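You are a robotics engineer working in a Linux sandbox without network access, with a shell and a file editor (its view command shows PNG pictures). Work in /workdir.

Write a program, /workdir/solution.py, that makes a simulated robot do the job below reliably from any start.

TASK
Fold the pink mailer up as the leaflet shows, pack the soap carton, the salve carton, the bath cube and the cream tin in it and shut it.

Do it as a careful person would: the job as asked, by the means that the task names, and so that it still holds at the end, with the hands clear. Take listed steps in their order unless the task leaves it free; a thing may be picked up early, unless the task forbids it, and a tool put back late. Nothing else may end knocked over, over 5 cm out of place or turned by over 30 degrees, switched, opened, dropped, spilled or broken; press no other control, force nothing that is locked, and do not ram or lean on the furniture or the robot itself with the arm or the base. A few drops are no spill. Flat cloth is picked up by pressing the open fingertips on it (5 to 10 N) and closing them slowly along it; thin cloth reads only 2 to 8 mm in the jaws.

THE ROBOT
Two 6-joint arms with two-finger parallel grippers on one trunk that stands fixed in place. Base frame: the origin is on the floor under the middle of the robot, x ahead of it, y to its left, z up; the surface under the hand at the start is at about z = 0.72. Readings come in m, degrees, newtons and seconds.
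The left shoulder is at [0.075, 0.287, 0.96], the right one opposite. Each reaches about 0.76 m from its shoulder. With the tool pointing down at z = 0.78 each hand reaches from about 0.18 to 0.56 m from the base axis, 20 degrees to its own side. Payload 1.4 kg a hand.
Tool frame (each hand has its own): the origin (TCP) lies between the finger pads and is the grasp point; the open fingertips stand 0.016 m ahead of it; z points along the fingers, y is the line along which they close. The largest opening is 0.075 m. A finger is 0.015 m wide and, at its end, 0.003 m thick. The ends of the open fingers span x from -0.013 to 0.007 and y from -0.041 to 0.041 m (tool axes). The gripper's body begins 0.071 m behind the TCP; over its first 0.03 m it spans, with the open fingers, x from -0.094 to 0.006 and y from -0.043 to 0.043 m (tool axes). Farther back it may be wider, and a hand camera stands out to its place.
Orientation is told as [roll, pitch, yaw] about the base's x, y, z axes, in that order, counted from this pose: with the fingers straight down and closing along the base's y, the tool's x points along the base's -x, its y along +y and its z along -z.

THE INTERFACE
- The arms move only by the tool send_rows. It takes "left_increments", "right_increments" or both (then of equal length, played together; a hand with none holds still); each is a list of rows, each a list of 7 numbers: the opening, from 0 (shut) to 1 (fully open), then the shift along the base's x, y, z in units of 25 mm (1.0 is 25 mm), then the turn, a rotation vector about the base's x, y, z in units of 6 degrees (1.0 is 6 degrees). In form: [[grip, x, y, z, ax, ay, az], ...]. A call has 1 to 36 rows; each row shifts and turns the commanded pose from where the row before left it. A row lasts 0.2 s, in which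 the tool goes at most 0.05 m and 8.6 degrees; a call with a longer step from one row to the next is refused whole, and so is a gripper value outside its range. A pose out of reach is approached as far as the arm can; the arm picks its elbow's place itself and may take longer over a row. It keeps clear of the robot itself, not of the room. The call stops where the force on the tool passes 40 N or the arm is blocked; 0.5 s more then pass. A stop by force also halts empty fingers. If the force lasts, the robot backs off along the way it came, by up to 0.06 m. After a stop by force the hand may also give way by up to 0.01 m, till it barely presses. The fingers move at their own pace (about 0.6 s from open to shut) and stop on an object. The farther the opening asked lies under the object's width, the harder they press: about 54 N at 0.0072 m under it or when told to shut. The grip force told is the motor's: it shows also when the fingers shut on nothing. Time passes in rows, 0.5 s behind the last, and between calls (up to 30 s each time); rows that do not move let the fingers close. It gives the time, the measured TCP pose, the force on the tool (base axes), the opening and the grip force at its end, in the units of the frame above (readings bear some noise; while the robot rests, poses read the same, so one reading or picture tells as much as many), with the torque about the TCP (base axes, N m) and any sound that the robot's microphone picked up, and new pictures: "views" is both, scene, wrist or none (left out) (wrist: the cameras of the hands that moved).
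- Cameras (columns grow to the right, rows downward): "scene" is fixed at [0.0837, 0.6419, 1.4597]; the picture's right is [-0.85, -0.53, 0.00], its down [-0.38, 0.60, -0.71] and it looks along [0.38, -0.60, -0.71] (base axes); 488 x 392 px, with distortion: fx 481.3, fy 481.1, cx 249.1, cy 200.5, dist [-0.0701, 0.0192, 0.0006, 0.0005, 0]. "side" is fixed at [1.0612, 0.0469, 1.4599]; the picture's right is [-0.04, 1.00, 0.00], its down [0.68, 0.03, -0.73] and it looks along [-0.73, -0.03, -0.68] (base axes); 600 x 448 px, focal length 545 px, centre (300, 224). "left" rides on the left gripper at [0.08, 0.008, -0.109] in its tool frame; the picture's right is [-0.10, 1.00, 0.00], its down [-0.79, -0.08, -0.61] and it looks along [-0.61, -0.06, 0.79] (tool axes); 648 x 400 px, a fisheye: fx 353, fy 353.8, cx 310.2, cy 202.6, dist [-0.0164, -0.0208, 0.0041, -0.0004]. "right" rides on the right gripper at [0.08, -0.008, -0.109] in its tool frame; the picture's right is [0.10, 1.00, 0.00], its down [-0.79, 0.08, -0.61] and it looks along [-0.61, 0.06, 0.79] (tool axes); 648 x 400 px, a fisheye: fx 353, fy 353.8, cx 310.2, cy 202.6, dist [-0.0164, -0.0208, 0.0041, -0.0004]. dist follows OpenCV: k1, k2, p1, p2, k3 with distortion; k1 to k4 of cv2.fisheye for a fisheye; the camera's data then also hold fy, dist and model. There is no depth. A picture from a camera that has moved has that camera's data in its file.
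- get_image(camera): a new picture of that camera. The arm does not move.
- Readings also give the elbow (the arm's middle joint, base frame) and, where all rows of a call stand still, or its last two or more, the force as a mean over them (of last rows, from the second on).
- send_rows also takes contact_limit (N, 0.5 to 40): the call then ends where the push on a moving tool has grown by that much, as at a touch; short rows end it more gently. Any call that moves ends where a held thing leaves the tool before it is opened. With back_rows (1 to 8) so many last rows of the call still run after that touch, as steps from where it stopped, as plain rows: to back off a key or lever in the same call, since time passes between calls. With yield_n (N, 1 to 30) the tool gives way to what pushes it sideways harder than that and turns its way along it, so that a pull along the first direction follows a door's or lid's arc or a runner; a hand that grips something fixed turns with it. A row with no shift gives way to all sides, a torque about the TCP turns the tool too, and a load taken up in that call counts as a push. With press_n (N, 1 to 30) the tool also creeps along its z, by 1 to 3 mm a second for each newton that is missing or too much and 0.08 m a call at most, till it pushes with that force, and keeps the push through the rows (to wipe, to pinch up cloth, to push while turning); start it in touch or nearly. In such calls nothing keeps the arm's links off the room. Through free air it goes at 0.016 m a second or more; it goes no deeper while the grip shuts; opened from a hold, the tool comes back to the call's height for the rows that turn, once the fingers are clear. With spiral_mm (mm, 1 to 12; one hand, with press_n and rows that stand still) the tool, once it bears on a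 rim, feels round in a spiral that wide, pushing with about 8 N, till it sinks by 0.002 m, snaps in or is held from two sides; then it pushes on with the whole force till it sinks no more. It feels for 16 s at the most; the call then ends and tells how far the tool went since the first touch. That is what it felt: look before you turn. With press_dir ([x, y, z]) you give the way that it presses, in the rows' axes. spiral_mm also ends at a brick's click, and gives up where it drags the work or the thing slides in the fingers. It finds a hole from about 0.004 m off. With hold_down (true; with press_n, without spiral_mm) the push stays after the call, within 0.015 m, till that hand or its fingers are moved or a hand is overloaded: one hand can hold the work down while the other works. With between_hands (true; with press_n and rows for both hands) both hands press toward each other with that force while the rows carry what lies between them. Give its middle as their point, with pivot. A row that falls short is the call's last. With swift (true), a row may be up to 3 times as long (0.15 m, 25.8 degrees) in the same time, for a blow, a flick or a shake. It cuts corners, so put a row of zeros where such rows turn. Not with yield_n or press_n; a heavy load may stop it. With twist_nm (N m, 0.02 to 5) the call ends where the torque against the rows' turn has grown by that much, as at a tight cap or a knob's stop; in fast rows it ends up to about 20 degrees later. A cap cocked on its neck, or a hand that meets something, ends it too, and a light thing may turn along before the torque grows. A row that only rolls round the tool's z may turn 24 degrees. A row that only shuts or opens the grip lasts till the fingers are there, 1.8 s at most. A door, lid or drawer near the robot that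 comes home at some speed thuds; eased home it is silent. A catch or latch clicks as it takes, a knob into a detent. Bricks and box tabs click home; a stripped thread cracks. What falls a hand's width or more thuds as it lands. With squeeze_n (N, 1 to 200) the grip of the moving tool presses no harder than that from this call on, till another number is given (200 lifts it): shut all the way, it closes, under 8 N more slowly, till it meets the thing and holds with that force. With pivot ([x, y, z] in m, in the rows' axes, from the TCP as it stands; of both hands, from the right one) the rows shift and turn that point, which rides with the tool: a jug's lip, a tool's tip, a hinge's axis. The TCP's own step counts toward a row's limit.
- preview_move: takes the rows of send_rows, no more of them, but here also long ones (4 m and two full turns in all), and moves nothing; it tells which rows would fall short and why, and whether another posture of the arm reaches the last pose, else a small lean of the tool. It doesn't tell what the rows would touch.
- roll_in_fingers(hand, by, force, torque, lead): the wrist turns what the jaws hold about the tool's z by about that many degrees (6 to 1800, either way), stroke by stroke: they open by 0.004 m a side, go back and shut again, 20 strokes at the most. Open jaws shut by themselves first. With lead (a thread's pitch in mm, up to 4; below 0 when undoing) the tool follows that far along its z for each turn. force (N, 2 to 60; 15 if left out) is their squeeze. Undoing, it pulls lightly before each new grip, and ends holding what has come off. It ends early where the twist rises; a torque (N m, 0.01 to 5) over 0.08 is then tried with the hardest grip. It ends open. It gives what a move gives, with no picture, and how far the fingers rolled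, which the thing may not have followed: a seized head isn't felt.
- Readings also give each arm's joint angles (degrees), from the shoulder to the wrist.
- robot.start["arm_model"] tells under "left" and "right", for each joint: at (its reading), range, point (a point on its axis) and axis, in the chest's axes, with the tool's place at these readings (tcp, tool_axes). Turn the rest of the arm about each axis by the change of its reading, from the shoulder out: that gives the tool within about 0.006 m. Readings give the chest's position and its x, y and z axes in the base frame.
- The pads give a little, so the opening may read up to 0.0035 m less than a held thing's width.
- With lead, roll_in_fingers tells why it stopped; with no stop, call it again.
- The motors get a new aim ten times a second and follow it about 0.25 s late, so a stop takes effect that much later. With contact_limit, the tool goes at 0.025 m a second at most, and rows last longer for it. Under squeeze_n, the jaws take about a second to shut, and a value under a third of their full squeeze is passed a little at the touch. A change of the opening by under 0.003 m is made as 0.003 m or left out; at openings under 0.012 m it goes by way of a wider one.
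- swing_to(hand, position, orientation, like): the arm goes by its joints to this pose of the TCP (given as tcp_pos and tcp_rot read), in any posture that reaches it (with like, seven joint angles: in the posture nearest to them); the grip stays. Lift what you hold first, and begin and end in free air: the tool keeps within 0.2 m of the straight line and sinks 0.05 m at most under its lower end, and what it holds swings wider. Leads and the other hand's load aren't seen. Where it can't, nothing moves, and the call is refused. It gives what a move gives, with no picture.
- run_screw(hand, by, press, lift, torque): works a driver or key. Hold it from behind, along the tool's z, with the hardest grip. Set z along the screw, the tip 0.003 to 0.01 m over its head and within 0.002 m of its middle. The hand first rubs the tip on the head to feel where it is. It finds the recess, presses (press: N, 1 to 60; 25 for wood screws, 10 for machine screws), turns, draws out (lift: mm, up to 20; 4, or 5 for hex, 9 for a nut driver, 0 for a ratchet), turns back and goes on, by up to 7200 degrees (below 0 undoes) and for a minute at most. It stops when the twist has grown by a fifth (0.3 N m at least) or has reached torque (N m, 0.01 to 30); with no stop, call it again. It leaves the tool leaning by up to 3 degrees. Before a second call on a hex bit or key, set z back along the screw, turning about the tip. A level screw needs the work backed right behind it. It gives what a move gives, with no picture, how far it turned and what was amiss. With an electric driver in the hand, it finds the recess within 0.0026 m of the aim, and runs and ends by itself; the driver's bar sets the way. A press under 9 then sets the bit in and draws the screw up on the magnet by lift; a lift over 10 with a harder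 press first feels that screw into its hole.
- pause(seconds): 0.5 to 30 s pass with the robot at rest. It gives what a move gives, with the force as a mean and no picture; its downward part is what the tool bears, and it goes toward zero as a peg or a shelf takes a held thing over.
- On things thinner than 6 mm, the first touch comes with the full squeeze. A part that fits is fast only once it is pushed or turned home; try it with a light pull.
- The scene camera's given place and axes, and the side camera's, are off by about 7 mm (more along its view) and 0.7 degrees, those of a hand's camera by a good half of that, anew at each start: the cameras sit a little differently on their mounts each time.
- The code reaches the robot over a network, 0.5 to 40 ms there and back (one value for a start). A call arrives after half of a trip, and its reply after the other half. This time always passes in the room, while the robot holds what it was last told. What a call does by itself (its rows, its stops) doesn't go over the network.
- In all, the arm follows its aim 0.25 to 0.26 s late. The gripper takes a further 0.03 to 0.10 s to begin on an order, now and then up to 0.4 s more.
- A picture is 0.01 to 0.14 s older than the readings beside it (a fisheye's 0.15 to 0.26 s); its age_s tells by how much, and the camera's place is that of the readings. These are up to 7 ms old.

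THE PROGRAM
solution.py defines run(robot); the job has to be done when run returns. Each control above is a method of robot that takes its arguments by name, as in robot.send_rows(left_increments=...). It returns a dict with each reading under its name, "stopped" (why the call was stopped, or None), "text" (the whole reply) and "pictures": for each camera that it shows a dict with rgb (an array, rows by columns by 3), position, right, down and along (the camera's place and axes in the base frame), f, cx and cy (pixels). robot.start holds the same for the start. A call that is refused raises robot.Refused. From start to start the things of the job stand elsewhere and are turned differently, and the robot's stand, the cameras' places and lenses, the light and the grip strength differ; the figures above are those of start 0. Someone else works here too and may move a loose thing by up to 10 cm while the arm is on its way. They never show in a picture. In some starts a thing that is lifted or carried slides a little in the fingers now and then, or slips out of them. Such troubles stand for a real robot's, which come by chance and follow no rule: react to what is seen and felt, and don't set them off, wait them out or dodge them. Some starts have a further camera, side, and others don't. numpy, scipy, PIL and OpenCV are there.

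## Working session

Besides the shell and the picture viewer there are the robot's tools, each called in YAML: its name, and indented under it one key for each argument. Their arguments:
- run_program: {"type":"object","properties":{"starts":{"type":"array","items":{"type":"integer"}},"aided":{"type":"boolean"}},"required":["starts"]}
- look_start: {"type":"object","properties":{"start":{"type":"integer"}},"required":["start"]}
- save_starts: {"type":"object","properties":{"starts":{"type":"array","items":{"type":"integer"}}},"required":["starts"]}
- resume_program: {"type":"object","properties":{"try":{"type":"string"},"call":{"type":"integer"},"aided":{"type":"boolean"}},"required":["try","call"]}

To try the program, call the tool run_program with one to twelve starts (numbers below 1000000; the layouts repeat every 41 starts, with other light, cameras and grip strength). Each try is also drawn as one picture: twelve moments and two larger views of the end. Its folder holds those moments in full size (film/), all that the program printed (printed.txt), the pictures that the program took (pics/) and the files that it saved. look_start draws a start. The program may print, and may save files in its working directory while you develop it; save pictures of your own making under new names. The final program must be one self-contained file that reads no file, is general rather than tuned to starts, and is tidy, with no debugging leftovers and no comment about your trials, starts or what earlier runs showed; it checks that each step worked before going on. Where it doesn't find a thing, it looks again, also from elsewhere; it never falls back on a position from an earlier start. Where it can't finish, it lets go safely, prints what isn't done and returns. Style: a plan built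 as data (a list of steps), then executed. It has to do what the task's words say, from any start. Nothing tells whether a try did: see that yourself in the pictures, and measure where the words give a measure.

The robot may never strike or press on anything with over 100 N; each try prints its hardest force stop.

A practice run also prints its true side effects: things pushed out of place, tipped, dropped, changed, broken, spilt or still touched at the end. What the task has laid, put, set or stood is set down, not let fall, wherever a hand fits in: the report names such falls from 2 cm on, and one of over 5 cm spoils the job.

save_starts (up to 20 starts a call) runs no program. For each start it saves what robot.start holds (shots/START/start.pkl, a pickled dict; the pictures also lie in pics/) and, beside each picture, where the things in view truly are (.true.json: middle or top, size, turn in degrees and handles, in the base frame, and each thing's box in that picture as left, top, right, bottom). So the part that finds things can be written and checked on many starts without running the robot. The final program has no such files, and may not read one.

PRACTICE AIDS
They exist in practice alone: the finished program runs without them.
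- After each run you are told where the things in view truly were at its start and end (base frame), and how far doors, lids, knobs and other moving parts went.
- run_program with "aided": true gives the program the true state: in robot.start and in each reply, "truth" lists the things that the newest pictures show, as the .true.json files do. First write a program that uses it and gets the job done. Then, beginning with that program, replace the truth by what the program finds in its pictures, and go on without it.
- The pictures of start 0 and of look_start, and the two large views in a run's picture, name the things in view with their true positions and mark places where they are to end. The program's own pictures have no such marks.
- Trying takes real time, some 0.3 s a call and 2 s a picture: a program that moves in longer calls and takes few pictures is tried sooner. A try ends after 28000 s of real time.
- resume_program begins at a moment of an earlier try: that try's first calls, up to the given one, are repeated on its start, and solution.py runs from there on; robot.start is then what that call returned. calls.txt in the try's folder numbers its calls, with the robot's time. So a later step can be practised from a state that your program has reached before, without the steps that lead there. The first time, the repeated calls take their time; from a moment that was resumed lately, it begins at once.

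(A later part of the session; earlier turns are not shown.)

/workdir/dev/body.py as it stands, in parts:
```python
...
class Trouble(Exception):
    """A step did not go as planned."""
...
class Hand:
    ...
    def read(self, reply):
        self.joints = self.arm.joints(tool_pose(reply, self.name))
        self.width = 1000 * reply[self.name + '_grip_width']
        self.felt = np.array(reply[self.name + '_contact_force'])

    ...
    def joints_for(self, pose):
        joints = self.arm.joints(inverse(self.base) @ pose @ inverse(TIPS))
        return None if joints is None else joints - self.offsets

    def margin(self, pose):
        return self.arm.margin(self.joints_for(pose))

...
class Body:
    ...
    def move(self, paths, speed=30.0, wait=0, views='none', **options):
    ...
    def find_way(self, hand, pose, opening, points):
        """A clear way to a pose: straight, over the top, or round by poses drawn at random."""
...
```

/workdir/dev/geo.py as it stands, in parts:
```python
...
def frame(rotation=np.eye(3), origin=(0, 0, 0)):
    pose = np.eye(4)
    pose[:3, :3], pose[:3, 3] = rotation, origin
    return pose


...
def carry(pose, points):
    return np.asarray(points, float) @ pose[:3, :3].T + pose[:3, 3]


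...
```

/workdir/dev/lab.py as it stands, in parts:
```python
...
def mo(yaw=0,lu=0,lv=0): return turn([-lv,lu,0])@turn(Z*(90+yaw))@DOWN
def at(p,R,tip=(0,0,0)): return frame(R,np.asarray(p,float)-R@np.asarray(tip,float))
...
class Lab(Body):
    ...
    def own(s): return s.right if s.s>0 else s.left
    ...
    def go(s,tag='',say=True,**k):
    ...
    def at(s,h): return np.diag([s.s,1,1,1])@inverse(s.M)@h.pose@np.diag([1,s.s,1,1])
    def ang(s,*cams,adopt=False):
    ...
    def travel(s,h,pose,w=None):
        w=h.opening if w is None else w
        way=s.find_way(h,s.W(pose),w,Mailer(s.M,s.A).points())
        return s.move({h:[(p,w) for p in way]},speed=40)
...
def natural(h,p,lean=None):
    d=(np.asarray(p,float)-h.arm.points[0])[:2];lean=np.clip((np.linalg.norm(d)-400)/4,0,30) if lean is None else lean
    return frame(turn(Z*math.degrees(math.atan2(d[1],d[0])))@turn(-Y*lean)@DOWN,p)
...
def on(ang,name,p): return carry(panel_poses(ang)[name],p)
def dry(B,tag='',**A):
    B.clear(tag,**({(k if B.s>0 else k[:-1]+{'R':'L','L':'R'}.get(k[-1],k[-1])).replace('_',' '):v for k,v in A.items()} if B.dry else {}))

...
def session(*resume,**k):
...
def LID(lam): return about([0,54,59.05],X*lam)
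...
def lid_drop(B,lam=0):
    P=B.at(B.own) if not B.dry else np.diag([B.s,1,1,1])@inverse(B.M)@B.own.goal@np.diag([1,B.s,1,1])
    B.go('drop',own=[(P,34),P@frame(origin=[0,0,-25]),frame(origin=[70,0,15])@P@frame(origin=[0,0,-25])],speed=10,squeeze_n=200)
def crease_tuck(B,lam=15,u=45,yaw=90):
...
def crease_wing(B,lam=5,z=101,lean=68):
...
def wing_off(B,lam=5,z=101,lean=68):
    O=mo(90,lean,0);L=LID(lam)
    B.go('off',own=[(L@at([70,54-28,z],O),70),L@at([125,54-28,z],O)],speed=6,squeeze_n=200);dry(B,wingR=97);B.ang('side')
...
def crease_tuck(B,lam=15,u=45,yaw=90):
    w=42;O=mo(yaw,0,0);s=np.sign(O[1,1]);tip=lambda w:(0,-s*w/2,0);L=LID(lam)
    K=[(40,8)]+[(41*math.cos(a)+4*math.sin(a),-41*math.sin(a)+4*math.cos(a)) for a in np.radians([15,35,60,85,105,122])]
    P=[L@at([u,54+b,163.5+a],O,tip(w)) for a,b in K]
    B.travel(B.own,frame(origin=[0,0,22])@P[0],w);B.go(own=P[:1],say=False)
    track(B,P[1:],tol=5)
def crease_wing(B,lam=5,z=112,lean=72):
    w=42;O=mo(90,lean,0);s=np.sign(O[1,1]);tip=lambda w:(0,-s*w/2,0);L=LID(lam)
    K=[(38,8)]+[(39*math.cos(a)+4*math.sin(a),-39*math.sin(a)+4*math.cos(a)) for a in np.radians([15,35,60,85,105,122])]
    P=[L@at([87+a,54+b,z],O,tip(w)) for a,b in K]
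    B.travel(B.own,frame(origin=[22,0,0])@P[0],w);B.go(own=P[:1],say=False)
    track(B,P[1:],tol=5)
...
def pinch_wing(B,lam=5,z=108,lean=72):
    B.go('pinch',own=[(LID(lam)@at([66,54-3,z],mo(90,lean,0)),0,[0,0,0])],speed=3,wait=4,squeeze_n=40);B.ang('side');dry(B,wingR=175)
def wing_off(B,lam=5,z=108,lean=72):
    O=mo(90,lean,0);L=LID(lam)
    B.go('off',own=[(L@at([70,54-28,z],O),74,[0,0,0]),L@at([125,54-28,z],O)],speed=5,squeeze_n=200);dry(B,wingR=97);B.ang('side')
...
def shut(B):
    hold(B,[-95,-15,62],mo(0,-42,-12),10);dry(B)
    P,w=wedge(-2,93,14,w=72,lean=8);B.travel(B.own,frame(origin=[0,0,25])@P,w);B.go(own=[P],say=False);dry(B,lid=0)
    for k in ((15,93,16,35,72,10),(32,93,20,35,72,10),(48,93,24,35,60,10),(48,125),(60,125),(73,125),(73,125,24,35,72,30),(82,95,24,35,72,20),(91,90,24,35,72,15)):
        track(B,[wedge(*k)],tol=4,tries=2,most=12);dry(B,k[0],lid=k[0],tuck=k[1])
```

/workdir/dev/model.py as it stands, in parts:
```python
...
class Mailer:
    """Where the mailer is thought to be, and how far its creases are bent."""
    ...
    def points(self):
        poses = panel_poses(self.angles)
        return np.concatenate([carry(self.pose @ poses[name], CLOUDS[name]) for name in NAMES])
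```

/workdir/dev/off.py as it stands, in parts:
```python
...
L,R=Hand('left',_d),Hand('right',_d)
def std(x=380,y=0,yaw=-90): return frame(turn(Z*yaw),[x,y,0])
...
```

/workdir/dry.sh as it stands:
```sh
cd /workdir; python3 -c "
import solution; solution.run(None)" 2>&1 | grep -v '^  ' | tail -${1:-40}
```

resume_program:
  try: "078_start37"
  call: 276
  aided: true

```text
start 37: the program ran to its end; ended at 612 s after 51 calls; force stops 0; side effects: parcel front is still touched; parcel left dust is still touched; picture: runs/079_start37/film.png
truly, at the start (base frame, m): pink mailer middle [0.366, -0.018, 0.721], turned -85.0 degrees; soap carton middle [0.311, 0.261, 0.73], turned -88.0 degrees; pink mailer inside top [0.37, -0.017, 0.723], turned -85.0 degrees; salve carton middle [0.319, -0.34, 0.73], turned -75.0 degrees; bath cube middle [0.396, 0.298, 0.731], turned -88.0 degrees; cream tin middle [0.391, -0.326, 0.729], turned -92.0 degrees; pink mailer left outer wall middle [0.354, 0.109, 0.721], turned to -0.0 degrees (shut 90.0, open 0.0); pink mailer left wall top middle [0.351, 0.141, 0.721], turned to 0.0 degrees (shut 90.0, open 0.0); pink mailer left front ear middle [0.274, 0.092, 0.721], turned to -0.0 degrees (shut 90.0, open 0.0); pink mailer right inner wall middle [0.384, -0.209, 0.721], turned to 0.0 degrees (shut 90.0, open 0.0); pink mailer right wall top middle [0.381, -0.177, 0.721], turned to 0.0 degrees (shut 90.0, open 0.0); pink mailer left inner wall middle [0.348, 0.173, 0.721], turned to 0.0 degrees (shut 90.0, open 0.0); pink mailer right front ear middle [0.296, -0.144, 0.721], turned to -0.0 degrees (shut 90.0, open 0.0); pink mailer right outer wall middle [0.378, -0.145, 0.721], turned to -0.0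 degrees (shut 90.0, open 0.0); pink mailer left back ear middle [0.436, 0.108, 0.721], turned to 0.0 degrees (shut 90.0, open 0.0); pink mailer front wall middle [0.284, -0.026, 0.721], turned to 0.0 degrees (shut 90.0, open 0.0)
truly, at the end (base frame, m): pink mailer middle [0.351, -0.035, 0.775], turned -62.0 degrees; soap carton middle [0.34, 0.009, 0.754], turned 28.0 degrees; pink mailer inside top [0.352, -0.035, 0.771], turned -62.0 degrees; salve carton middle [0.319, -0.34, 0.73], turned -75.0 degrees; bath cube middle [0.396, 0.298, 0.731], turned -88.0 degrees; cream tin middle [0.391, -0.326, 0.729], turned -92.0 degrees; pink mailer left lid wing middle [0.389, 0.101, 0.76], turned to 45.5 degrees (shut 90.0, open 0.0); pink mailer left wall top middle [0.357, 0.076, 0.775], turned to 87.4 degrees (shut 90.0, open 0.0); pink mailer front wall middle [0.376, -0.022, 0.829], turned to 91.3 degrees (shut 90.0, open 0.0); pink mailer left outer wall middle [0.33, 0.065, 0.775], turned to 89.6 degrees (shut 90.0, open 0.0); pink mailer left inner wall middle [0.334, 0.059, 0.775], turned to 91.9 degrees (shut 90.0, open 0.0); pink mailer right front ear middle [0.419, -0.106, 0.805], turned to 89.5 degrees (shut 90.0, open 0.0); pink mailer right inner wall middle [0.42, -0.102, 0.775], turned to 87.6 degrees (shut 90.0, open 0.0); pink mailer right wall top middle [0.447, -0.092, 0.775], turned to 91.7 degrees (shut 90.0, open 0.0); pink mailer tuck flap middle [0.473, 0.03, 0.792], turned to 92.9 degrees (shut 90.0, open 0.0); pink mailer right outer wall middle [0.423, -0.108, 0.775], turned to 89.5 degrees (shut 90.0, open 0.0)
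truly, parts that move: pink mailer left outer wall turns from 90 (shut) to 0 (open) degrees: -0 at the start, -0 to 89.6 on the way, 89.6 at the end; pink mailer left wall top turns from 90 (shut) to 0 (open) degrees: 0 at the start, 0 to 87.5 on the way, 87.4 at the end; pink mailer left front ear turns from 90 (shut) to 0 (open) degrees: -0 at the start, -0 to -0 on the way, -0 at the end; pink mailer right inner wall turns from 90 (shut) to 0 (open) degrees: 0 at the start, 0 to 87.6 on the way, 87.6 at the end; pink mailer right wall top turns from 90 (shut) to 0 (open) degrees: 0 at the start, 0 to 91.9 on the way, 91.7 at the end; pink mailer left inner wall turns from 90 (shut) to 0 (open) degrees: 0 at the start, 0 to 91.9 on the way, 91.9 at the end; pink mailer right front ear turns from 90 (shut) to 0 (open) degrees: -0 at the start, -0 to 89.5 on the way, 89.5 at the end; pink mailer right outer wall turns from 90 (shut) to 0 (open) degrees: -0 at the start, -0 to 90.3 on the way, 89.5 at the end
277 pinch r [ 67.1  44.3 110.7] off [ 1.1 -2.5  3.1] w 4.6
    278 at [-1.3 -3.9] -1 z0.722 t0 {'wingR': 172.0}
    279 at [-1.3 -3.9] -1 z0.722 t0 {}
280 drop l [166.4  47.5 103.9] off [  3.8  -3.9 -10.9] w 34.1
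283 trk 0 [  3.8  -2.1 -11.5] F[ 0.  0. -2.]
284 trk 0 [-0.1 -5.7 -4. ] F[ 0.2 -0.6  0.6]
285 trk 0 [-1.8  1.5  3.5] F[-0.1  0.3  1.5]
286 trk 1 [-0.7  1.6  3.6] F[ 0.2 -0.   1.3]
287 trk 2 [-2.2  2.8  4.2] F[-0.4  0.3  0.6]
288 trk 2 [-1.1  2.7  2.5] F[-0.3  0.5  0.2]
289 trk 3 [0.8 4.4 1.2] F[0.  0.2 0.1]
290 trk 4 [-0.4  4.   1.4] F[-0.5 -0.   0.2]
291 trk 5 [-1.  -0.2 -0.8] F[-0.3 -0.5  0.4]
292 pinch l [ 66.9  50.1 109.4] off [0.9 3.4 1.9] w 2.2
    293 at [-0.7  4.1] 0 z0.722 t0 {}
294 off l [124.4  22.1 105.3] off [-0.6  0.2 -0.1] w 73.8
    295 at [-1.7  4.1] -1 z0.721 t0 {}
296 off r [126.5  21.2 104.4] off [ 1.5 -0.6 -1. ] w 74.4
    297 at [-4.6  5.3] 0 z0.721 t0 {'wingR': 103.6}
    298 at [-4.6  5.3] 0 z0.721 t0 {}
303 trk 0 [ 0.6 -0.4  1.2] F[0. 0. 0.]
    304 at [ 34.6 -63.6] 23 z0.775 t84 {'wingL': 44.6, 'lid': 19.9}
305 trk 0 [0.2 0.6 2. ] F[0. 0. 0.]
    306 at [ 34.6 -63.6] 23 z0.775 t84 {}
307 trk 0 [0.6 3.8 8.2] F[0. 0. 0.]
308 trk 0 [0.6 3.8 7.9] F[-0.1  0.5 -2.6]
    309 at [ 34.6 -63.6] 23 z0.775 t84 {}
310 trk 0 [ -4.6 -11.2   5.9] F[-0.1  0.5 -2.6]
311 trk 0 [-4.6  1.1  6.7] F[ 0.9  4.4 -6.6]
    312 at [ 30.1 -57.2] 23 z0.775 t90 {'lid': 25.2}
313 trk 0 [-4.3  9.7 24.1] F[ 0.9  4.4 -6.6]
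314 trk 0 [-4.4  9.6 23.6] F[  0.8   6.1 -10.3]
    315 at [ 30.1 -57.2] 23 z0.775 t90 {}
316 trk 0 [-3.5 17.7 44.6] F[  0.8   6.1 -10.3]
317 trk 0 [-3.7 17.4 44.3] F[ -0.1   5.3 -10.8]
    318 at [ 29.6 -50.2] 24 z0.775 t90 {}
319 trk 0 [-3.8 55.8 68.9] F[ -0.1   5.3 -10.8]
320 trk 0 [-3.6 53.6 65.6] F[ -1.4   0.9 -11.9]
    321 at [ 29.6 -50.2] 24 z0.775 t90 {}
322 trk 0 [-4.2 62.  65.6] F[ -1.4   0.9 -11.9]
323 trk 0 [-3.8 61.  64.6] F[ -1.9  -1.3 -11.8]
    324 at [ 29.6 -50.2] 24 z0.775 t90 {}
325 trk 0 [-4.  64.6 71.3] F[ -1.9  -1.3 -11.8]
326 trk 0 [-4.2 64.7 71.3] F[ -2.   -1.1 -11.8]
    327 at [ 29.6 -50.2] 24 z0.775 t90 {}
real 151 sim 611.8
```

```bash
cd /workdir; sed -i 's/K=\[(38,8)\]+/K=[(38,18)]+/; s/K=\[(40,8)\]+/K=[(40,15)]+/' dev/lab.py; sed -i "s/B.go('drop',own=\[(P,34),/B.go('drop',own=[(P,34,[0,0,0]),/" dev/lab.py; cat > solution.py <<'E'
import sys; sys.path.insert(0,'/workdir/dev')
from lab import *
@session(79,279)
def run(B):
    B.s=-1;lid_drop(B);B.ang('side',adopt=True);crease_wing(B);pinch_wing(B)
    if not B.dry and B.own.width<3.5: raise Trouble('missed')
    wing_off(B)
    B.s=1;wing_off(B);B.ang('side',adopt=True)
    shut(B)
E
./dry.sh 3
```

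```text
73 l m44 z65 bar61 lid:10 front earL:4 outerL:1 topL:-1 innerL:1 wingL:6 | r m55 z66 bar61 lid:1 | hands 32 lead [52, 4]
82 l m44 z65 bar61 lid:5 front earL:4 outerL:1 topL:-1 innerL:1 wingL:5 | r m61 z68 bar61 lid:1 | hands 32 lead [52, 4]
91 l m44 z65 bar61 lid:6 front earL:4 outerL:1 topL:-1 innerL:1 wingL:6 | r m62 z63 bar61 lid:1 | hands 32 lead [52, 4]
```

resume_program:
  try: "079_start37"
  call: 279
  aided: true

```text
start 37: the program ran to its end; ended at 617 s after 52 calls; force stops 0; side effects: parcel lid is still touched; parcel flap is still touched; parcel left roll is still touched; picture: runs/080_start37/film.png
truly, at the start (base frame, m): pink mailer middle [0.366, -0.018, 0.721], turned -85.0 degrees; soap carton middle [0.311, 0.261, 0.73], turned -88.0 degrees; pink mailer inside top [0.37, -0.017, 0.723], turned -85.0 degrees; salve carton middle [0.319, -0.34, 0.73], turned -75.0 degrees; bath cube middle [0.396, 0.298, 0.731], turned -88.0 degrees; cream tin middle [0.391, -0.326, 0.729], turned -92.0 degrees; pink mailer left outer wall middle [0.354, 0.109, 0.721], turned to -0.0 degrees (shut 90.0, open 0.0); pink mailer left wall top middle [0.351, 0.141, 0.721], turned to 0.0 degrees (shut 90.0, open 0.0); pink mailer left front ear middle [0.274, 0.092, 0.721], turned to -0.0 degrees (shut 90.0, open 0.0); pink mailer right inner wall middle [0.384, -0.209, 0.721], turned to 0.0 degrees (shut 90.0, open 0.0); pink mailer right wall top middle [0.381, -0.177, 0.721], turned to 0.0 degrees (shut 90.0, open 0.0); pink mailer left inner wall middle [0.348, 0.173, 0.721], turned to 0.0 degrees (shut 90.0, open 0.0); pink mailer right front ear middle [0.296, -0.144, 0.721], turned to -0.0 degrees (shut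 90.0, open 0.0); pink mailer right outer wall middle [0.378, -0.145, 0.721], turned to -0.0 degrees (shut 90.0, open 0.0); pink mailer left back ear middle [0.436, 0.108, 0.721], turned to 0.0 degrees (shut 90.0, open 0.0); pink mailer front wall middle [0.284, -0.026, 0.721], turned to 0.0 degrees (shut 90.0, open 0.0)
truly, at the end (base frame, m): pink mailer middle [0.387, -0.007, 0.721], turned -94.0 degrees; soap carton middle [0.39, 0.037, 0.733], turned -4.0 degrees; salve carton middle [0.319, -0.34, 0.73], turned -75.0 degrees; bath cube middle [0.396, 0.298, 0.731], turned -88.0 degrees; cream tin middle [0.391, -0.326, 0.729], turned -92.0 degrees; pink mailer left wall top middle [0.393, 0.087, 0.78], turned to 87.6 degrees (shut 90.0, open 0.0); pink mailer left lid wing middle [0.391, 0.079, 0.797], turned to 93.2 degrees (shut 90.0, open 0.0); pink mailer tuck flap middle [0.344, -0.004, 0.826], turned to 91.3 degrees (shut 90.0, open 0.0); pink mailer lid middle [0.399, -0.008, 0.813], turned to 48.9 degrees (shut 90.0, open 0.0); pink mailer left outer wall middle [0.393, 0.091, 0.751], turned to 90.2 degrees (shut 90.0, open 0.0); pink mailer right lid wing middle [0.381, -0.089, 0.798], turned to 103.3 degrees (shut 90.0, open 0.0); pink mailer right wall top middle [0.381, -0.102, 0.779], turned to 91.8 degrees (shut 90.0, open 0.0); pink mailer front wall middle [0.333, -0.003, 0.75], turned to 89.3 degrees (shut 90.0, open 0.0); pink mailer right inner wall middle [0.381, -0.098, 0.751], turned to 87.5 degrees (shut 90.0, open 0.0); pink mailer right front ear middle [0.351, -0.1, 0.749], turned to 89.5 degrees (shut 90.0, open 0.0); pink mailer right outer wall middle [0.381, -0.105, 0.751], turned to 89.5 degrees (shut 90.0, open 0.0)
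truly, parts that move: pink mailer left outer wall turns from 90 (shut) to 0 (open) degrees: -0 at the start, -0 to 90.4 on the way, 90.2 at the end; pink mailer left wall top turns from 90 (shut) to 0 (open) degrees: 0 at the start, 0 to 87.6 on the way, 87.6 at the end; pink mailer left front ear turns from 90 (shut) to 0 (open) degrees: -0 at the start, -0 to -0 on the way, -0 at the end; pink mailer right inner wall turns from 90 (shut) to 0 (open) degrees: 0 at the start, 0 to 87.5 on the way, 87.5 at the end; pink mailer right wall top turns from 90 (shut) to 0 (open) degrees: 0 at the start, 0 to 91.9 on the way, 91.8 at the end; pink mailer left inner wall turns from 90 (shut) to 0 (open) degrees: 0 at the start, 0 to 91.8 on the way, 91.8 at the end; pink mailer right front ear turns from 90 (shut) to 0 (open) degrees: -0 at the start, -0 to 89.5 on the way, 89.5 at the end; pink mailer right outer wall turns from 90 (shut) to 0 (open) degrees: -0 at the start, -0 to 89.5 on the way, 89.5 at the end
280 drop l [162.3  51.  112.1] off [-0.3 -0.4 -2.7] w 34.2
    281 at [-0.8  3.1] -1 z0.722 t0 {}
284 trk 0 [-0.1  4.6  0.8] F[0. 0. 0.]
285 trk 1 [3.6 9.6 1.4] F[-0.1 -0.2  0.3]
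286 trk 1 [3.2 7.  1.2] F[-1.1 -1.2  0.3]
287 trk 1 [-0.1 -0.2  0.2] F[-2.1 -2.   0.4]
288 trk 2 [-3.8 -3.9  1.6] F[-2.8 -1.6  0.8]
289 trk 2 [-4.  -1.7  2.6] F[-2. -1.  1.]
290 trk 2 [-3.3 -2.2  2.9] F[-0.7 -1.2  1.2]
291 trk 3 [ 0.3 -1.1  2. ] F[-0.1 -1.   1.2]
292 trk 4 [-1.8 -4.1 -0. ] F[-1.3 -0.2  0.5]
293 trk 5 [-0.4 -2.7 -1.2] F[-1.   0.4  0.4]
294 pinch l [ 66.7  46.5 109. ] off [ 0.7 -0.3  1.4] w 4.8
    295 at [0.1 2. ] 1 z0.722 t0 {'wingL': 172.0}
296 off l [124.4  20.6 102.2] off [-0.6 -1.3 -3.2] w 74.4
    297 at [-0.8  3. ] 0 z0.721 t0 {'wingL': 93.3}
298 off r [125.8  20.8 104.9] off [ 0.8 -1.1 -0.5] w 74.2
    299 at [-2.8  4.2] 1 z0.721 t0 {'wingR': 103.5}
    300 at [-2.8  4.2] 1 z0.721 t0 {}
305 trk 0 [1.2 5.3 2.1] F[0. 0. 0.]
306 trk 0 [1.2 4.1 1.5] F[-0.2 -0.3 -0.3]
    307 at [0. 0.] 0 z0.722 t0 {'lid': 9.6}
308 trk 0 [ 1.4 14.2 10.6] F[-0.2 -0.3 -0.3]
309 trk 0 [1.1 7.5 7.5] F[-0.6 -1.4 -2.3]
    310 at [ 1.6 -6.1] -4 z0.721 t0 {'lid': 17.1}
311 trk 0 [-1.  10.  10.3] F[-0.6 -1.4 -2.3]
312 trk 0 [-0.5  9.8  8. ] F[-0.6 -1.8 -4.9]
    313 at [  3.2 -12.2] -7 z0.721 t0 {'tuck': 95.6, 'lid': 26.4}
314 trk 0 [1.4 2.4 4.1] F[-0.6 -1.8 -4.9]
315 trk 0 [1.6 2.1 3.6] F[-0.2 -1.4 -5.8]
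    316 at [  3.  -14.2] -8 z0.721 t0 {'tuck': 115.9, 'lid': 20.9}
317 trk 0 [0.1 0.3 7.8] F[-0.2 -1.4 -5.8]
318 trk 0 [1.1 0.8 7. ] F[-0.2  1.2 -9.2]
    319 at [  3.  -14.2] -8 z0.721 t0 {'lid': 34.1}
320 trk 0 [1.9 1.6 9.8] F[-0.2  1.2 -9.2]
321 trk 0 [2.  2.2 9.2] F[ -0.7   3.4 -11.5]
    322 at [  3.1 -13.2] -7 z0.721 t0 {'lid': 51.4}
323 trk 0 [-3.6 18.6  8.7] F[ -0.7   3.4 -11.5]
324 trk 0 [-2.6 17.   8.2] F[ -0.8  -0.7 -10. ]
    325 at [  3.  -14.2] -8 z0.722 t0 {'tuck': 93.1, 'lid': 47.9}
326 trk 0 [-2.8 22.4 11.9] F[ -0.8  -0.7 -10. ]
327 trk 0 [-2.5 21.  11.7] F[ -1.5  -4.5 -10.6]
    328 at [  3.  -14.2] -8 z0.721 t0 {'lid': 51.2}
329 trk 0 [-2.  23.3 23.7] F[ -1.5  -4.5 -10.6]
330 trk 0 [-2.1 23.6 23.7] F[ -1.7  -4.1 -11.1]
    331 at [  3.  -14.2] -8 z0.721 t0 {'lid': 48.9, 'front': 89.3}
real 152 sim 616.8
```

```bash
cd /workdir; ls runs/080_start37/pics/*side.png | tail -9 > /tmp/l; python3 -c "
import cv2,numpy as np
a=[cv2.resize(cv2.imread(n)[130:310,220:440],None,fx=2.5,fy=2.5,interpolation=cv2.INTER_CUBIC) for n in open('/tmp/l').read().split()]
cv2.imwrite('/tmp/a.png',np.vstack([np.hstack(a[i:i+3]) for i in (0,3,6)]))"
```

```text
(no output)
```

View /tmp/a.png

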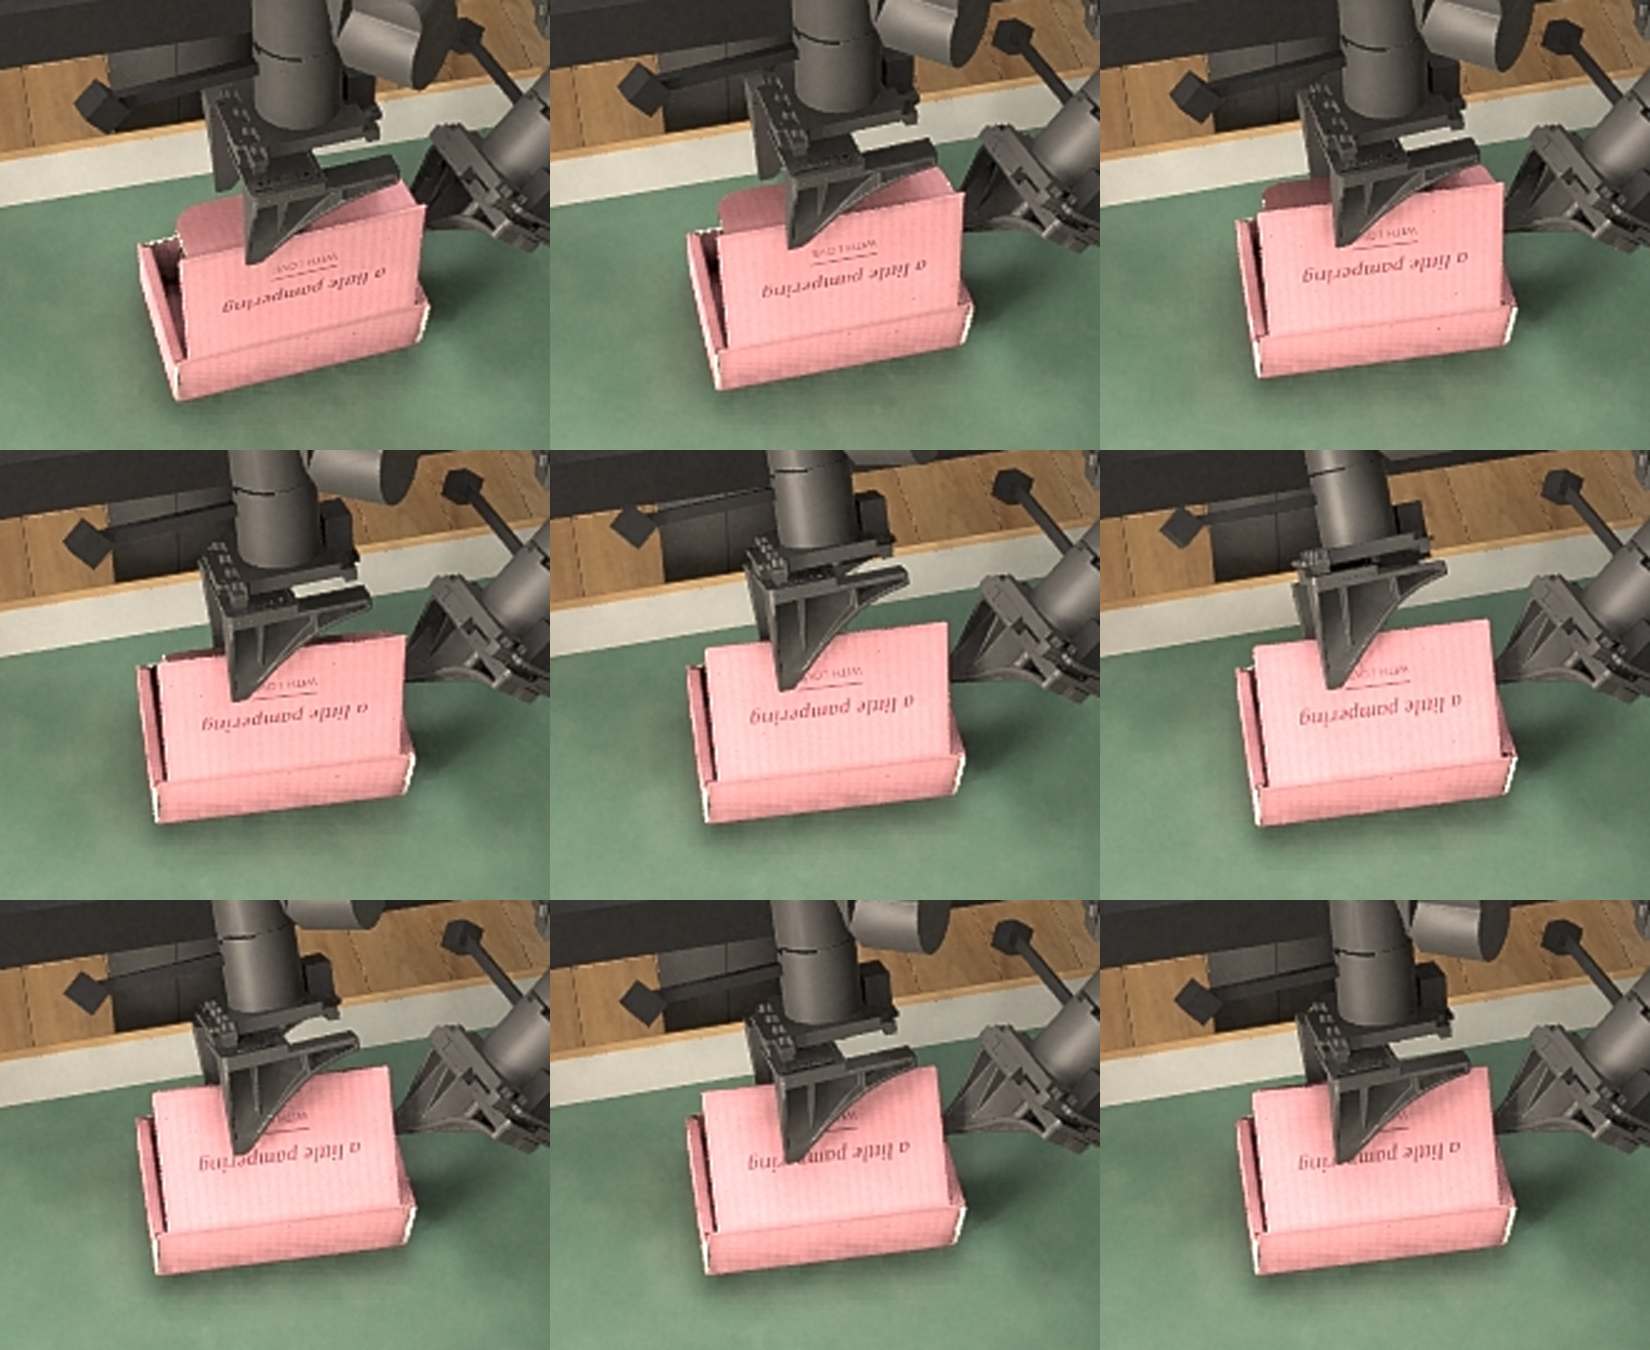

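```bash
cd /workdir; cat >> dev/lab.py <<'E'
def wedge(lam,tau,lean,l=24,u=25,w=None):
    """front tip on the tuck at l from the corner"""
    a=180-tau;rho=lam-lean;depth=l*math.cos(math.radians(a-rho))
    if w is None: w=depth*(math.tan(math.radians(rho))+math.tan(math.radians(a-rho)))+3
    O=mo(90,0,-lean);s=np.sign(O[1,1]);p=on(dict(back=90,lid=lam,tuck=tau),'tuck',[u,216.2+l,0])
    return at(p,O,(0,-s*w/2,0)),w
def shut(B,lam=4,u=10):
    P,w=wedge(lam,85,5,w=42,u=u);B.travel(B.own,frame(origin=[0,0,20])@P,w);B.go(own=[P],say=False);dry(B,lid=lam)
    for k,F in (((lam+2,120,5,24,u,42),[0,0,-4]),((lam+6,125,7,24,u),[0,-.5,-5]),((25,125,14,24,u),[0,-1,-5]),((45,125,25,24,u),[0,0,-5]),((62,125,36,24,u),[0,0,-5]),((74,125,45,24,u),[0,0,-4])):
        B.go(str(k),own=[(*wedge(*k),F)],speed=6);B.ang('side');dry(B,k[0],lid=k[0],tuck=k[1])
E
cat > solution.py <<'E'
import sys; sys.path.insert(0,'/workdir/dev')
from lab import *
@session(80,300)
def run(B):
    B.s=1;B.move({B.left:[(p,None) for p in B.find_way(B.left,natural(B.left,[330,230,130]),74,Mailer(B.M,B.A).points())]},speed=40)
    shut(B)
E
./dry.sh
```

```text
TROUBLE 300 the right hand cannot reach [445. -10. 187.]
```

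resume_program:
  try: "080_start37"
  call: 300
  aided: true

```text
start 37: the program ran to its end; ended at 588 s after 1 calls; force stops 0; side effects: none; picture: runs/081_start37/film.png
truly, at the start (base frame, m): pink mailer middle [0.366, -0.018, 0.721], turned -85.0 degrees; soap carton middle [0.311, 0.261, 0.73], turned -88.0 degrees; pink mailer inside top [0.37, -0.017, 0.723], turned -85.0 degrees; salve carton middle [0.319, -0.34, 0.73], turned -75.0 degrees; bath cube middle [0.396, 0.298, 0.731], turned -88.0 degrees; cream tin middle [0.391, -0.326, 0.729], turned -92.0 degrees; pink mailer left outer wall middle [0.354, 0.109, 0.721], turned to -0.0 degrees (shut 90.0, open 0.0); pink mailer left wall top middle [0.351, 0.141, 0.721], turned to 0.0 degrees (shut 90.0, open 0.0); pink mailer left front ear middle [0.274, 0.092, 0.721], turned to -0.0 degrees (shut 90.0, open 0.0); pink mailer right inner wall middle [0.384, -0.209, 0.721], turned to 0.0 degrees (shut 90.0, open 0.0); pink mailer right wall top middle [0.381, -0.177, 0.721], turned to 0.0 degrees (shut 90.0, open 0.0); pink mailer left inner wall middle [0.348, 0.173, 0.721], turned to 0.0 degrees (shut 90.0, open 0.0); pink mailer right front ear middle [0.296, -0.144, 0.721], turned to -0.0 degrees (shut 90.0, open 0.0); pink mailer right outer wall middle [0.378, -0.145, 0.721], turned to -0.0 degrees (shut 90.0, open 0.0); pink mailer left back ear middle [0.436, 0.108, 0.721], turned to 0.0 degrees (shut 90.0, open 0.0); pink mailer front wall middle [0.284, -0.026, 0.721], turned to 0.0 degrees (shut 90.0, open 0.0)
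truly, at the end (base frame, m): pink mailer middle [0.401, -0.003, 0.721], turned -86.0 degrees; salve carton middle [0.319, -0.34, 0.73], turned -75.0 degrees; bath cube middle [0.396, 0.298, 0.731], turned -88.0 degrees; cream tin middle [0.391, -0.326, 0.729], turned -92.0 degrees; pink mailer right lid wing middle [0.435, -0.083, 0.831], turned to 103.5 degrees (shut 90.0, open 0.0); pink mailer right wall top middle [0.408, -0.098, 0.779], turned to 91.8 degrees (shut 90.0, open 0.0); pink mailer right outer wall middle [0.408, -0.101, 0.751], turned to 89.5 degrees (shut 90.0, open 0.0); pink mailer right inner wall middle [0.407, -0.094, 0.751], turned to 87.5 degrees (shut 90.0, open 0.0); pink mailer lid middle [0.45, 0.0, 0.832], turned to 4.1 degrees (shut 90.0, open 0.0); pink mailer tuck flap middle [0.421, -0.001, 0.88], turned to 93.3 degrees (shut 90.0, open 0.0); pink mailer back wall middle [0.455, 0.001, 0.751], turned to 90.6 degrees (shut 90.0, open 0.0); pink mailer left wall top middle [0.395, 0.092, 0.78], turned to 87.5 degrees (shut 90.0, open 0.0); pink mailer front wall middle [0.347, -0.006, 0.75], turned to 89.5 degrees (shut 90.0, open 0.0); pink mailer left lid wing middle [0.424, 0.085, 0.831], turned to 93.3 degrees (shut 90.0, open 0.0); pink mailer left outer wall middle [0.395, 0.096, 0.751], turned to 89.5 degrees (shut 90.0, open 0.0); pink mailer left inner wall middle [0.395, 0.088, 0.751], turned to 91.8 degrees (shut 90.0, open 0.0)
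truly, parts that move: pink mailer left outer wall turns from 90 (shut) to 0 (open) degrees: -0 at the start, -0 to 89.5 on the way, 89.5 at the end; pink mailer left wall top turns from 90 (shut) to 0 (open) degrees: 0 at the start, 0 to 87.5 on the way, 87.5 at the end; pink mailer left front ear turns from 90 (shut) to 0 (open) degrees: -0 at the start, -0 to -0 on the way, -0 at the end; pink mailer right inner wall turns from 90 (shut) to 0 (open) degrees: 0 at the start, 0 to 87.5 on the way, 87.5 at the end; pink mailer right wall top turns from 90 (shut) to 0 (open) degrees: 0 at the start, 0 to 91.9 on the way, 91.8 at the end; pink mailer left inner wall turns from 90 (shut) to 0 (open) degrees: 0 at the start, 0 to 91.8 on the way, 91.8 at the end; pink mailer right front ear turns from 90 (shut) to 0 (open) degrees: -0 at the start, -0 to 89.5 on the way, 89.5 at the end; pink mailer right outer wall turns from 90 (shut) to 0 (open) degrees: -0 at the start, -0 to 89.5 on the way, 89.5 at the end
TROUBLE 301 the right hand cannot reach [445. -10. 187.]
real 5 sim 588.1
```

```bash
cd /workdir/dev; cat > /tmp/t.py <<'E'
from off import *
for lean in (0,5,10,15):
  for z in (190,):
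    print(lean,z,[[round(R.margin(std(x-45,y)@at([0,45,z],mo(90,0,-lean)))) for x in (380,400,420,445,470)] for y in (-10,-45)])
print(R.joints_for(std(400,0)@at([35,45,190],mo(90,0,-8))))
E
python3 - < /tmp/t.py
```

```text
0 190 [[6, 2, -7, -90, -90], [12, 9, 5, -4, -90]]
5 190 [[13, 10, 6, -5, -90], [18, 16, 13, 8, -1]]
10 190 [[20, 18, 15, 10, -90], [24, 23, 20, 17, 12]]
15 190 [[26, 24, 23, 19, 14], [30, 29, 27, 25, 22]]
[ 40.7  47.8  49.9  76.2  95.2 -49.6]
```

```bash
cd /workdir; sed -i 's/def shut(B,lam=4,u=10)/def shut(B,lam=4,u=25)/; s/wedge(lam,85,5,w=42,u=u)/wedge(lam,85,8,w=44,u=u)/; s/(lam+2,120,5,24,u,42)/(lam+3,120,8,24,u,44)/; s/(lam+6,125,7,24,u)/(lam+8,125,9,24,u)/' dev/lab.py; ./dry.sh
```

```text
 l m37 z155 bar61  | r m16 z189 bar61 tuck:3 | hands 77 lead [5, 4]
7 l m37 z155 bar61  | r m20 z173 bar61 tuck:-0 | hands 74 lead [5, 12]
12 l m37 z155 bar61  | r m26 z168 bar61 lid:1 tuck:-1 | hands 71 lead [5, 17]
25 l m37 z155 bar61  | r m37 z156 bar61 lid:2 tuck:-0 | hands 72 lead [5, 21]
45 l m37 z155 bar61  | r m57 z129 bar61 lid:1 tuck:-0 | hands 75 lead [5, 19]
62 l m37 z155 bar61  | r m60 z100 bar61 lid:1 tuck:-1 | hands 82 lead [5, 31]
74 l m37 z155 bar61  | r m52 z77 bar61 front:9 lid:1 tuck:-0 | hands 83 lead [5, 26]
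```

resume_program:
  try: "080_start37"
  call: 300
  aided: true

```text
start 37: the program ran to its end; ended at 606 s after 15 calls; force stops 0; side effects: parcel lid is still touched; parcel flap is still touched; parcel front is still touched; picture: runs/082_start37/film.png
truly, at the start (base frame, m): pink mailer middle [0.366, -0.018, 0.721], turned -85.0 degrees; soap carton middle [0.311, 0.261, 0.73], turned -88.0 degrees; pink mailer inside top [0.37, -0.017, 0.723], turned -85.0 degrees; salve carton middle [0.319, -0.34, 0.73], turned -75.0 degrees; bath cube middle [0.396, 0.298, 0.731], turned -88.0 degrees; cream tin middle [0.391, -0.326, 0.729], turned -92.0 degrees; pink mailer left outer wall middle [0.354, 0.109, 0.721], turned to -0.0 degrees (shut 90.0, open 0.0); pink mailer left wall top middle [0.351, 0.141, 0.721], turned to 0.0 degrees (shut 90.0, open 0.0); pink mailer left front ear middle [0.274, 0.092, 0.721], turned to -0.0 degrees (shut 90.0, open 0.0); pink mailer right inner wall middle [0.384, -0.209, 0.721], turned to 0.0 degrees (shut 90.0, open 0.0); pink mailer right wall top middle [0.381, -0.177, 0.721], turned to 0.0 degrees (shut 90.0, open 0.0); pink mailer left inner wall middle [0.348, 0.173, 0.721], turned to 0.0 degrees (shut 90.0, open 0.0); pink mailer right front ear middle [0.296, -0.144, 0.721], turned to -0.0 degrees (shut 90.0, open 0.0); pink mailer right outer wall middle [0.378, -0.145, 0.721], turned to -0.0 degrees (shut 90.0, open 0.0); pink mailer left back ear middle [0.436, 0.108, 0.721], turned to 0.0 degrees (shut 90.0, open 0.0); pink mailer front wall middle [0.284, -0.026, 0.721], turned to 0.0 degrees (shut 90.0, open 0.0)
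truly, at the end (base frame, m): pink mailer middle [0.405, -0.003, 0.721], turned -85.0 degrees; salve carton middle [0.319, -0.34, 0.73], turned -75.0 degrees; bath cube middle [0.396, 0.298, 0.731], turned -88.0 degrees; cream tin middle [0.391, -0.326, 0.729], turned -92.0 degrees; pink mailer tuck flap middle [0.358, -0.007, 0.774], turned to 108.0 degrees (shut 90.0, open 0.0); pink mailer front wall middle [0.351, -0.007, 0.75], turned to 89.7 degrees (shut 90.0, open 0.0); pink mailer lid middle [0.406, -0.003, 0.789], turned to 77.7 degrees (shut 90.0, open 0.0); pink mailer right lid wing middle [0.408, -0.085, 0.769], turned to 103.3 degrees (shut 90.0, open 0.0); pink mailer right front ear middle [0.383, -0.1, 0.749], turned to 89.5 degrees (shut 90.0, open 0.0); pink mailer right wall top middle [0.413, -0.098, 0.779], turned to 91.8 degrees (shut 90.0, open 0.0); pink mailer right inner wall middle [0.413, -0.094, 0.751], turned to 87.5 degrees (shut 90.0, open 0.0); pink mailer right outer wall middle [0.413, -0.101, 0.751], turned to 89.5 degrees (shut 90.0, open 0.0); pink mailer back wall middle [0.458, 0.001, 0.751], turned to 91.3 degrees (shut 90.0, open 0.0); pink mailer left lid wing middle [0.394, 0.082, 0.769], turned to 93.3 degrees (shut 90.0, open 0.0); pink mailer left wall top middle [0.397, 0.092, 0.78], turned to 87.5 degrees (shut 90.0, open 0.0); pink mailer left inner wall middle [0.397, 0.088, 0.751], turned to 91.8 degrees (shut 90.0, open 0.0)
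truly, parts that move: pink mailer left outer wall turns from 90 (shut) to 0 (open) degrees: -0 at the start, -0 to 89.5 on the way, 89.5 at the end; pink mailer left wall top turns from 90 (shut) to 0 (open) degrees: 0 at the start, 0 to 87.5 on the way, 87.5 at the end; pink mailer left front ear turns from 90 (shut) to 0 (open) degrees: -0 at the start, -0 to -0 on the way, -0 at the end; pink mailer right inner wall turns from 90 (shut) to 0 (open) degrees: 0 at the start, 0 to 87.5 on the way, 87.5 at the end; pink mailer right wall top turns from 90 (shut) to 0 (open) degrees: 0 at the start, 0 to 91.8 on the way, 91.8 at the end; pink mailer left inner wall turns from 90 (shut) to 0 (open) degrees: 0 at the start, 0 to 91.8 on the way, 91.8 at the end; pink mailer right front ear turns from 90 (shut) to 0 (open) degrees: -0 at the start, -0 to 89.5 on the way, 89.5 at the end; pink mailer right outer wall turns from 90 (shut) to 0 (open) degrees: -0 at the start, -0 to 89.5 on the way, 89.5 at the end
304 (7, 120, 8, 24, 25, 44) r [ 23.4  38.2 151. ] off [-1.6 -4.9 -1.5] w 44.2
    305 at [0. 0.] 0 z0.721 t0 {'tuck': 115.8, 'lid': 7.7}
306 (12, 125, 9, 24, 25) r [ 24.   21.4 146.6] off [-1.  -4.7  0.2] w 23.8
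    307 at [0.1 2. ] 0 z0.721 t0 {'lid': 13.7}
308 (25, 125, 14, 24, 25) r [ 23.7   6.2 139.5] off [-1.3 -1.6  3.1] w 22.9
    309 at [0.1 2. ] 0 z0.721 t0 {'lid': 23.8}
310 (45, 125, 25, 24, 25) r [ 25.5 -22.3 110.4] off [ 0.5 -7.8 -4.2] w 22.7
    311 at [0.1 2. ] 0 z0.721 t0 {'tuck': 113.5, 'lid': 50.3}
312 (62, 125, 36, 24, 25) r [ 26.7 -35.5  82.5] off [ 1.7 -8.8 -8.9] w 23.4
    313 at [0.2 3. ] 0 z0.721 t0 {'tuck': 109.2, 'lid': 69.8}
314 (74, 125, 45, 24, 25) r [ 28.1 -36.1  70.3] off [ 3.1 -5.2 -3.5] w 25.0
    315 at [0.3 4. ] 1 z0.722 t0 {'lid': 77.6}
real 35 sim 606.1
```

```bash
cd /workdir; cat >> dev/lab.py <<'E'
def on_lid(lam,lean,d=24,u=25,w=72):
    O=mo(90,0,-lean);s=np.sign(O[1,1]);return at(carry(LID(lam),[u,55.35,163.5-d]),O,(0,s*w/2,0)),w
E
cat > solution.py <<'E'
import sys; sys.path.insert(0,'/workdir/dev')
from lab import *
@session(82,315)
def run(B):
    B.s=1
    for k,F in (((75,25,24,25,45),[0,0,-3]),((78,15),[0,0,-3]),((84,12),[0,0,-4]),((90,10),[0,0,-5]),((90,10),[0,0,-10]),((90,10),[0,0,-16]),((90,10),[0,0,0]),((70,10),[0,0,0]),((40,10),[0,0,0])):
        B.go(str(k)+str(F),own=[(*on_lid(*k),F)],speed=4,wait=1);B.ang('side');dry(B,k[0],lid=k[0],tuck=95)
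    if not B.dry:
        B.robot.pause(seconds=30);B.ang('side');print(B.A)
E
./dry.sh
```

```text
75 l m37 z155 bar61  | r m65 z82 bar61 front:9 lid:2 tuck:10 | hands 72 lead [5, 16]
78 l m37 z155 bar61  | r m56 z81 bar61 lid:2 | hands 67 lead [5, 14]
84 l m37 z155 bar61  | r m54 z77 bar61 lid:2 | hands 63 lead [5, 16]
90 l m37 z155 bar61  | r m53 z71 bar61 lid:2 | hands 59 lead [5, 18]
90 l m37 z155 bar61  | r m53 z71 bar61 lid:2 | hands 59 lead [5, 33]
90 l m37 z155 bar61  | r m53 z71 bar61 lid:2 | hands 59 lead [5, 50]
90 l m37 z155 bar61  | r m53 z71 bar61 lid:2 | hands 59 lead [5, 4]
70 l m37 z155 bar61  | r m48 z99 bar61 lid:2 | hands 68 lead [5, 6]
40 l m37 z155 bar61  | r m40 z132 bar61 lid:3 | hands 75 lead [5, 4]
```

resume_program:
  try: "082_start37"
  call: 315
  aided: true

```text
start 37: the program ran to its end; ended at 652 s after 20 calls; force stops 0; side effects: none; picture: runs/083_start37/film.png
truly, at the start (base frame, m): pink mailer middle [0.366, -0.018, 0.721], turned -85.0 degrees; soap carton middle [0.311, 0.261, 0.73], turned -88.0 degrees; pink mailer inside top [0.37, -0.017, 0.723], turned -85.0 degrees; salve carton middle [0.319, -0.34, 0.73], turned -75.0 degrees; bath cube middle [0.396, 0.298, 0.731], turned -88.0 degrees; cream tin middle [0.391, -0.326, 0.729], turned -92.0 degrees; pink mailer left outer wall middle [0.354, 0.109, 0.721], turned to -0.0 degrees (shut 90.0, open 0.0); pink mailer left wall top middle [0.351, 0.141, 0.721], turned to 0.0 degrees (shut 90.0, open 0.0); pink mailer left front ear middle [0.274, 0.092, 0.721], turned to -0.0 degrees (shut 90.0, open 0.0); pink mailer right inner wall middle [0.384, -0.209, 0.721], turned to 0.0 degrees (shut 90.0, open 0.0); pink mailer right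 wall top middle [0.381, -0.177, 0.721], turned to 0.0 degrees (shut 90.0, open 0.0); pink mailer left inner wall middle [0.348, 0.173, 0.721], turned to 0.0 degrees (shut 90.0, open 0.0); pink mailer right front ear middle [0.296, -0.144, 0.721], turned to -0.0 degrees (shut 90.0, open 0.0); pink mailer right outer wall middle [0.378, -0.145, 0.721], turned to -0.0 degrees (shut 90.0, open 0.0); pink mailer left back ear middle [0.436, 0.108, 0.721], turned to 0.0 degrees (shut 90.0, open 0.0); pink mailer front wall middle [0.284, -0.026, 0.721], turned to 0.0 degrees (shut 90.0, open 0.0)
truly, at the end (base frame, m): pink mailer middle [0.399, -0.005, 0.721], turned -87.0 degrees; salve carton middle [0.319, -0.34, 0.73], turned -75.0 degrees; bath cube middle [0.396, 0.298, 0.731], turned -88.0 degrees; cream tin middle [0.391, -0.326, 0.729], turned -92.0 degrees; pink mailer lid middle [0.401, -0.005, 0.794], turned to 72.8 degrees (shut 90.0, open 0.0); pink mailer tuck flap middle [0.349, -0.008, 0.783], turned to 101.9 degrees (shut 90.0, open 0.0); pink mailer right lid wing middle [0.399, -0.088, 0.774], turned to 103.2 degrees (shut 90.0, open 0.0); pink mailer front wall middle [0.345, -0.008, 0.75], turned to 89.2 degrees (shut 90.0, open 0.0); pink mailer right wall top middle [0.403, -0.1, 0.779], turned to 91.8 degrees (shut 90.0, open 0.0); pink mailer right inner wall middle [0.403, -0.097, 0.751], turned to 87.5 degrees (shut 90.0, open 0.0); pink mailer right outer wall middle [0.403, -0.104, 0.751], turned to 89.5 degrees (shut 90.0, open 0.0); pink mailer back wall middle [0.452, -0.003, 0.751], turned to 91.2 degrees (shut 90.0, open 0.0); pink mailer left lid wing middle [0.391, 0.08, 0.774], turned to 93.3 degrees (shut 90.0, open 0.0); pink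 mailer left wall top middle [0.395, 0.09, 0.78], turned to 87.5 degrees (shut 90.0, open 0.0); pink mailer left outer wall middle [0.394, 0.093, 0.751], turned to 89.5 degrees (shut 90.0, open 0.0); mailer leaflet middle [0.77, -0.03, 0.853], turned -90.0 degrees
truly, parts that move: pink mailer left outer wall turns from 90 (shut) to 0 (open) degrees: -0 at the start, -0 to 89.5 on the way, 89.5 at the end; pink mailer left wall top turns from 90 (shut) to 0 (open) degrees: 0 at the start, 0 to 87.5 on the way, 87.5 at the end; pink mailer left front ear turns from 90 (shut) to 0 (open) degrees: -0 at the start, -0 to -0 on the way, -0 at the end; pink mailer right inner wall turns from 90 (shut) to 0 (open) degrees: 0 at the start, 0 to 87.5 on the way, 87.5 at the end; pink mailer right wall top turns from 90 (shut) to 0 (open) degrees: 0 at the start, 0 to 91.8 on the way, 91.8 at the end; pink mailer left inner wall turns from 90 (shut) to 0 (open) degrees: 0 at the start, 0 to 91.8 on the way, 91.8 at the end; pink mailer right front ear turns from 90 (shut) to 0 (open) degrees: -0 at the start, -0 to -0 on the way, -0 at the end; pink mailer right outer wall turns from 90 (shut) to 0 (open) degrees: -0 at the start, -0 to 89.5 on the way, 89.5 at the end
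316 (75, 25, 24, 25, 45)[0, 0, -3] r [ 27.  -44.5  69.9] off [ 2.  -0.8 -1.8] w 45.2
    317 at [ 1.  -0.1] -1 z0.721 t0 {'tuck': 100.9, 'lid': 75.1}
318 (78, 15)[0, 0, -3] r [ 25.8 -56.8  66.9] off [ 0.8  2.4 -0.9] w 72.5
    319 at [ 1.9 -2.1] -1 z0.721 t0 {}
320 (84, 12)[0, 0, -4] r [ 26.  -59.6  58.3] off [ 1.   1.5 -3. ] w 72.5
    321 at [ 1.9 -2.1] -1 z0.721 t0 {'tuck': 94.9, 'lid': 84.3}
322 (90, 10)[0, 0, -5] r [ 26.  -60.4  50.4] off [ 1.   1.5 -3.8] w 72.5
    323 at [ 1.9 -2.1] -1 z0.721 t0 {'tuck': 93.2, 'lid': 91.3}
324 (90, 10)[0, 0, -10] r [ 26.1 -60.7  50. ] off [ 1.1  1.2 -4.1] w 72.5
    325 at [ 1.9 -2.1] -1 z0.721 t0 {}
326 (90, 10)[0, 0, -16] r [ 26.7 -60.8  49.7] off [ 1.7  1.1 -4.4] w 72.5
    327 at [ 1.9 -2.1] -1 z0.721 t0 {}
328 (90, 10)[0, 0, 0] r [ 27.3 -60.9  52.7] off [ 2.3  1.  -1.4] w 72.5
    329 at [ 1.9 -2.1] -1 z0.721 t0 {}
330 (70, 10)[0, 0, 0] r [ 26.9 -57.1  82.1] off [ 1.9 -0.5  0.5] w 72.5
    331 at [ 1.9 -2.1] -1 z0.721 t0 {'tuck': 101.9, 'lid': 72.8}
332 (40, 10)[0, 0, 0] r [ 25.6 -33.3 115.1] off [ 0.6 -1.2 -0.2] w 72.5
    333 at [ 1.9 -2.1] -1 z0.721 t0 {}
    334 at [ 1.9 -2.1] -1 z0.721 t0 {}
{'outerR': 89.5, 'outerL': 89.5, 'topR': 91.8, 'topL': 87.5, 'innerR': 87.5, 'innerL': 91.8, 'front earL': 89.5, 'back earR': 89.5, 'front earR': 89.5, 'back earL': 89.5, 'wingL': 93.3, 'back': 91.2, 'front': 89.2, 'wingR': 103.2, 'lid': 72.8, 'tuck': 101.9}
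real 54 sim 621.6
```

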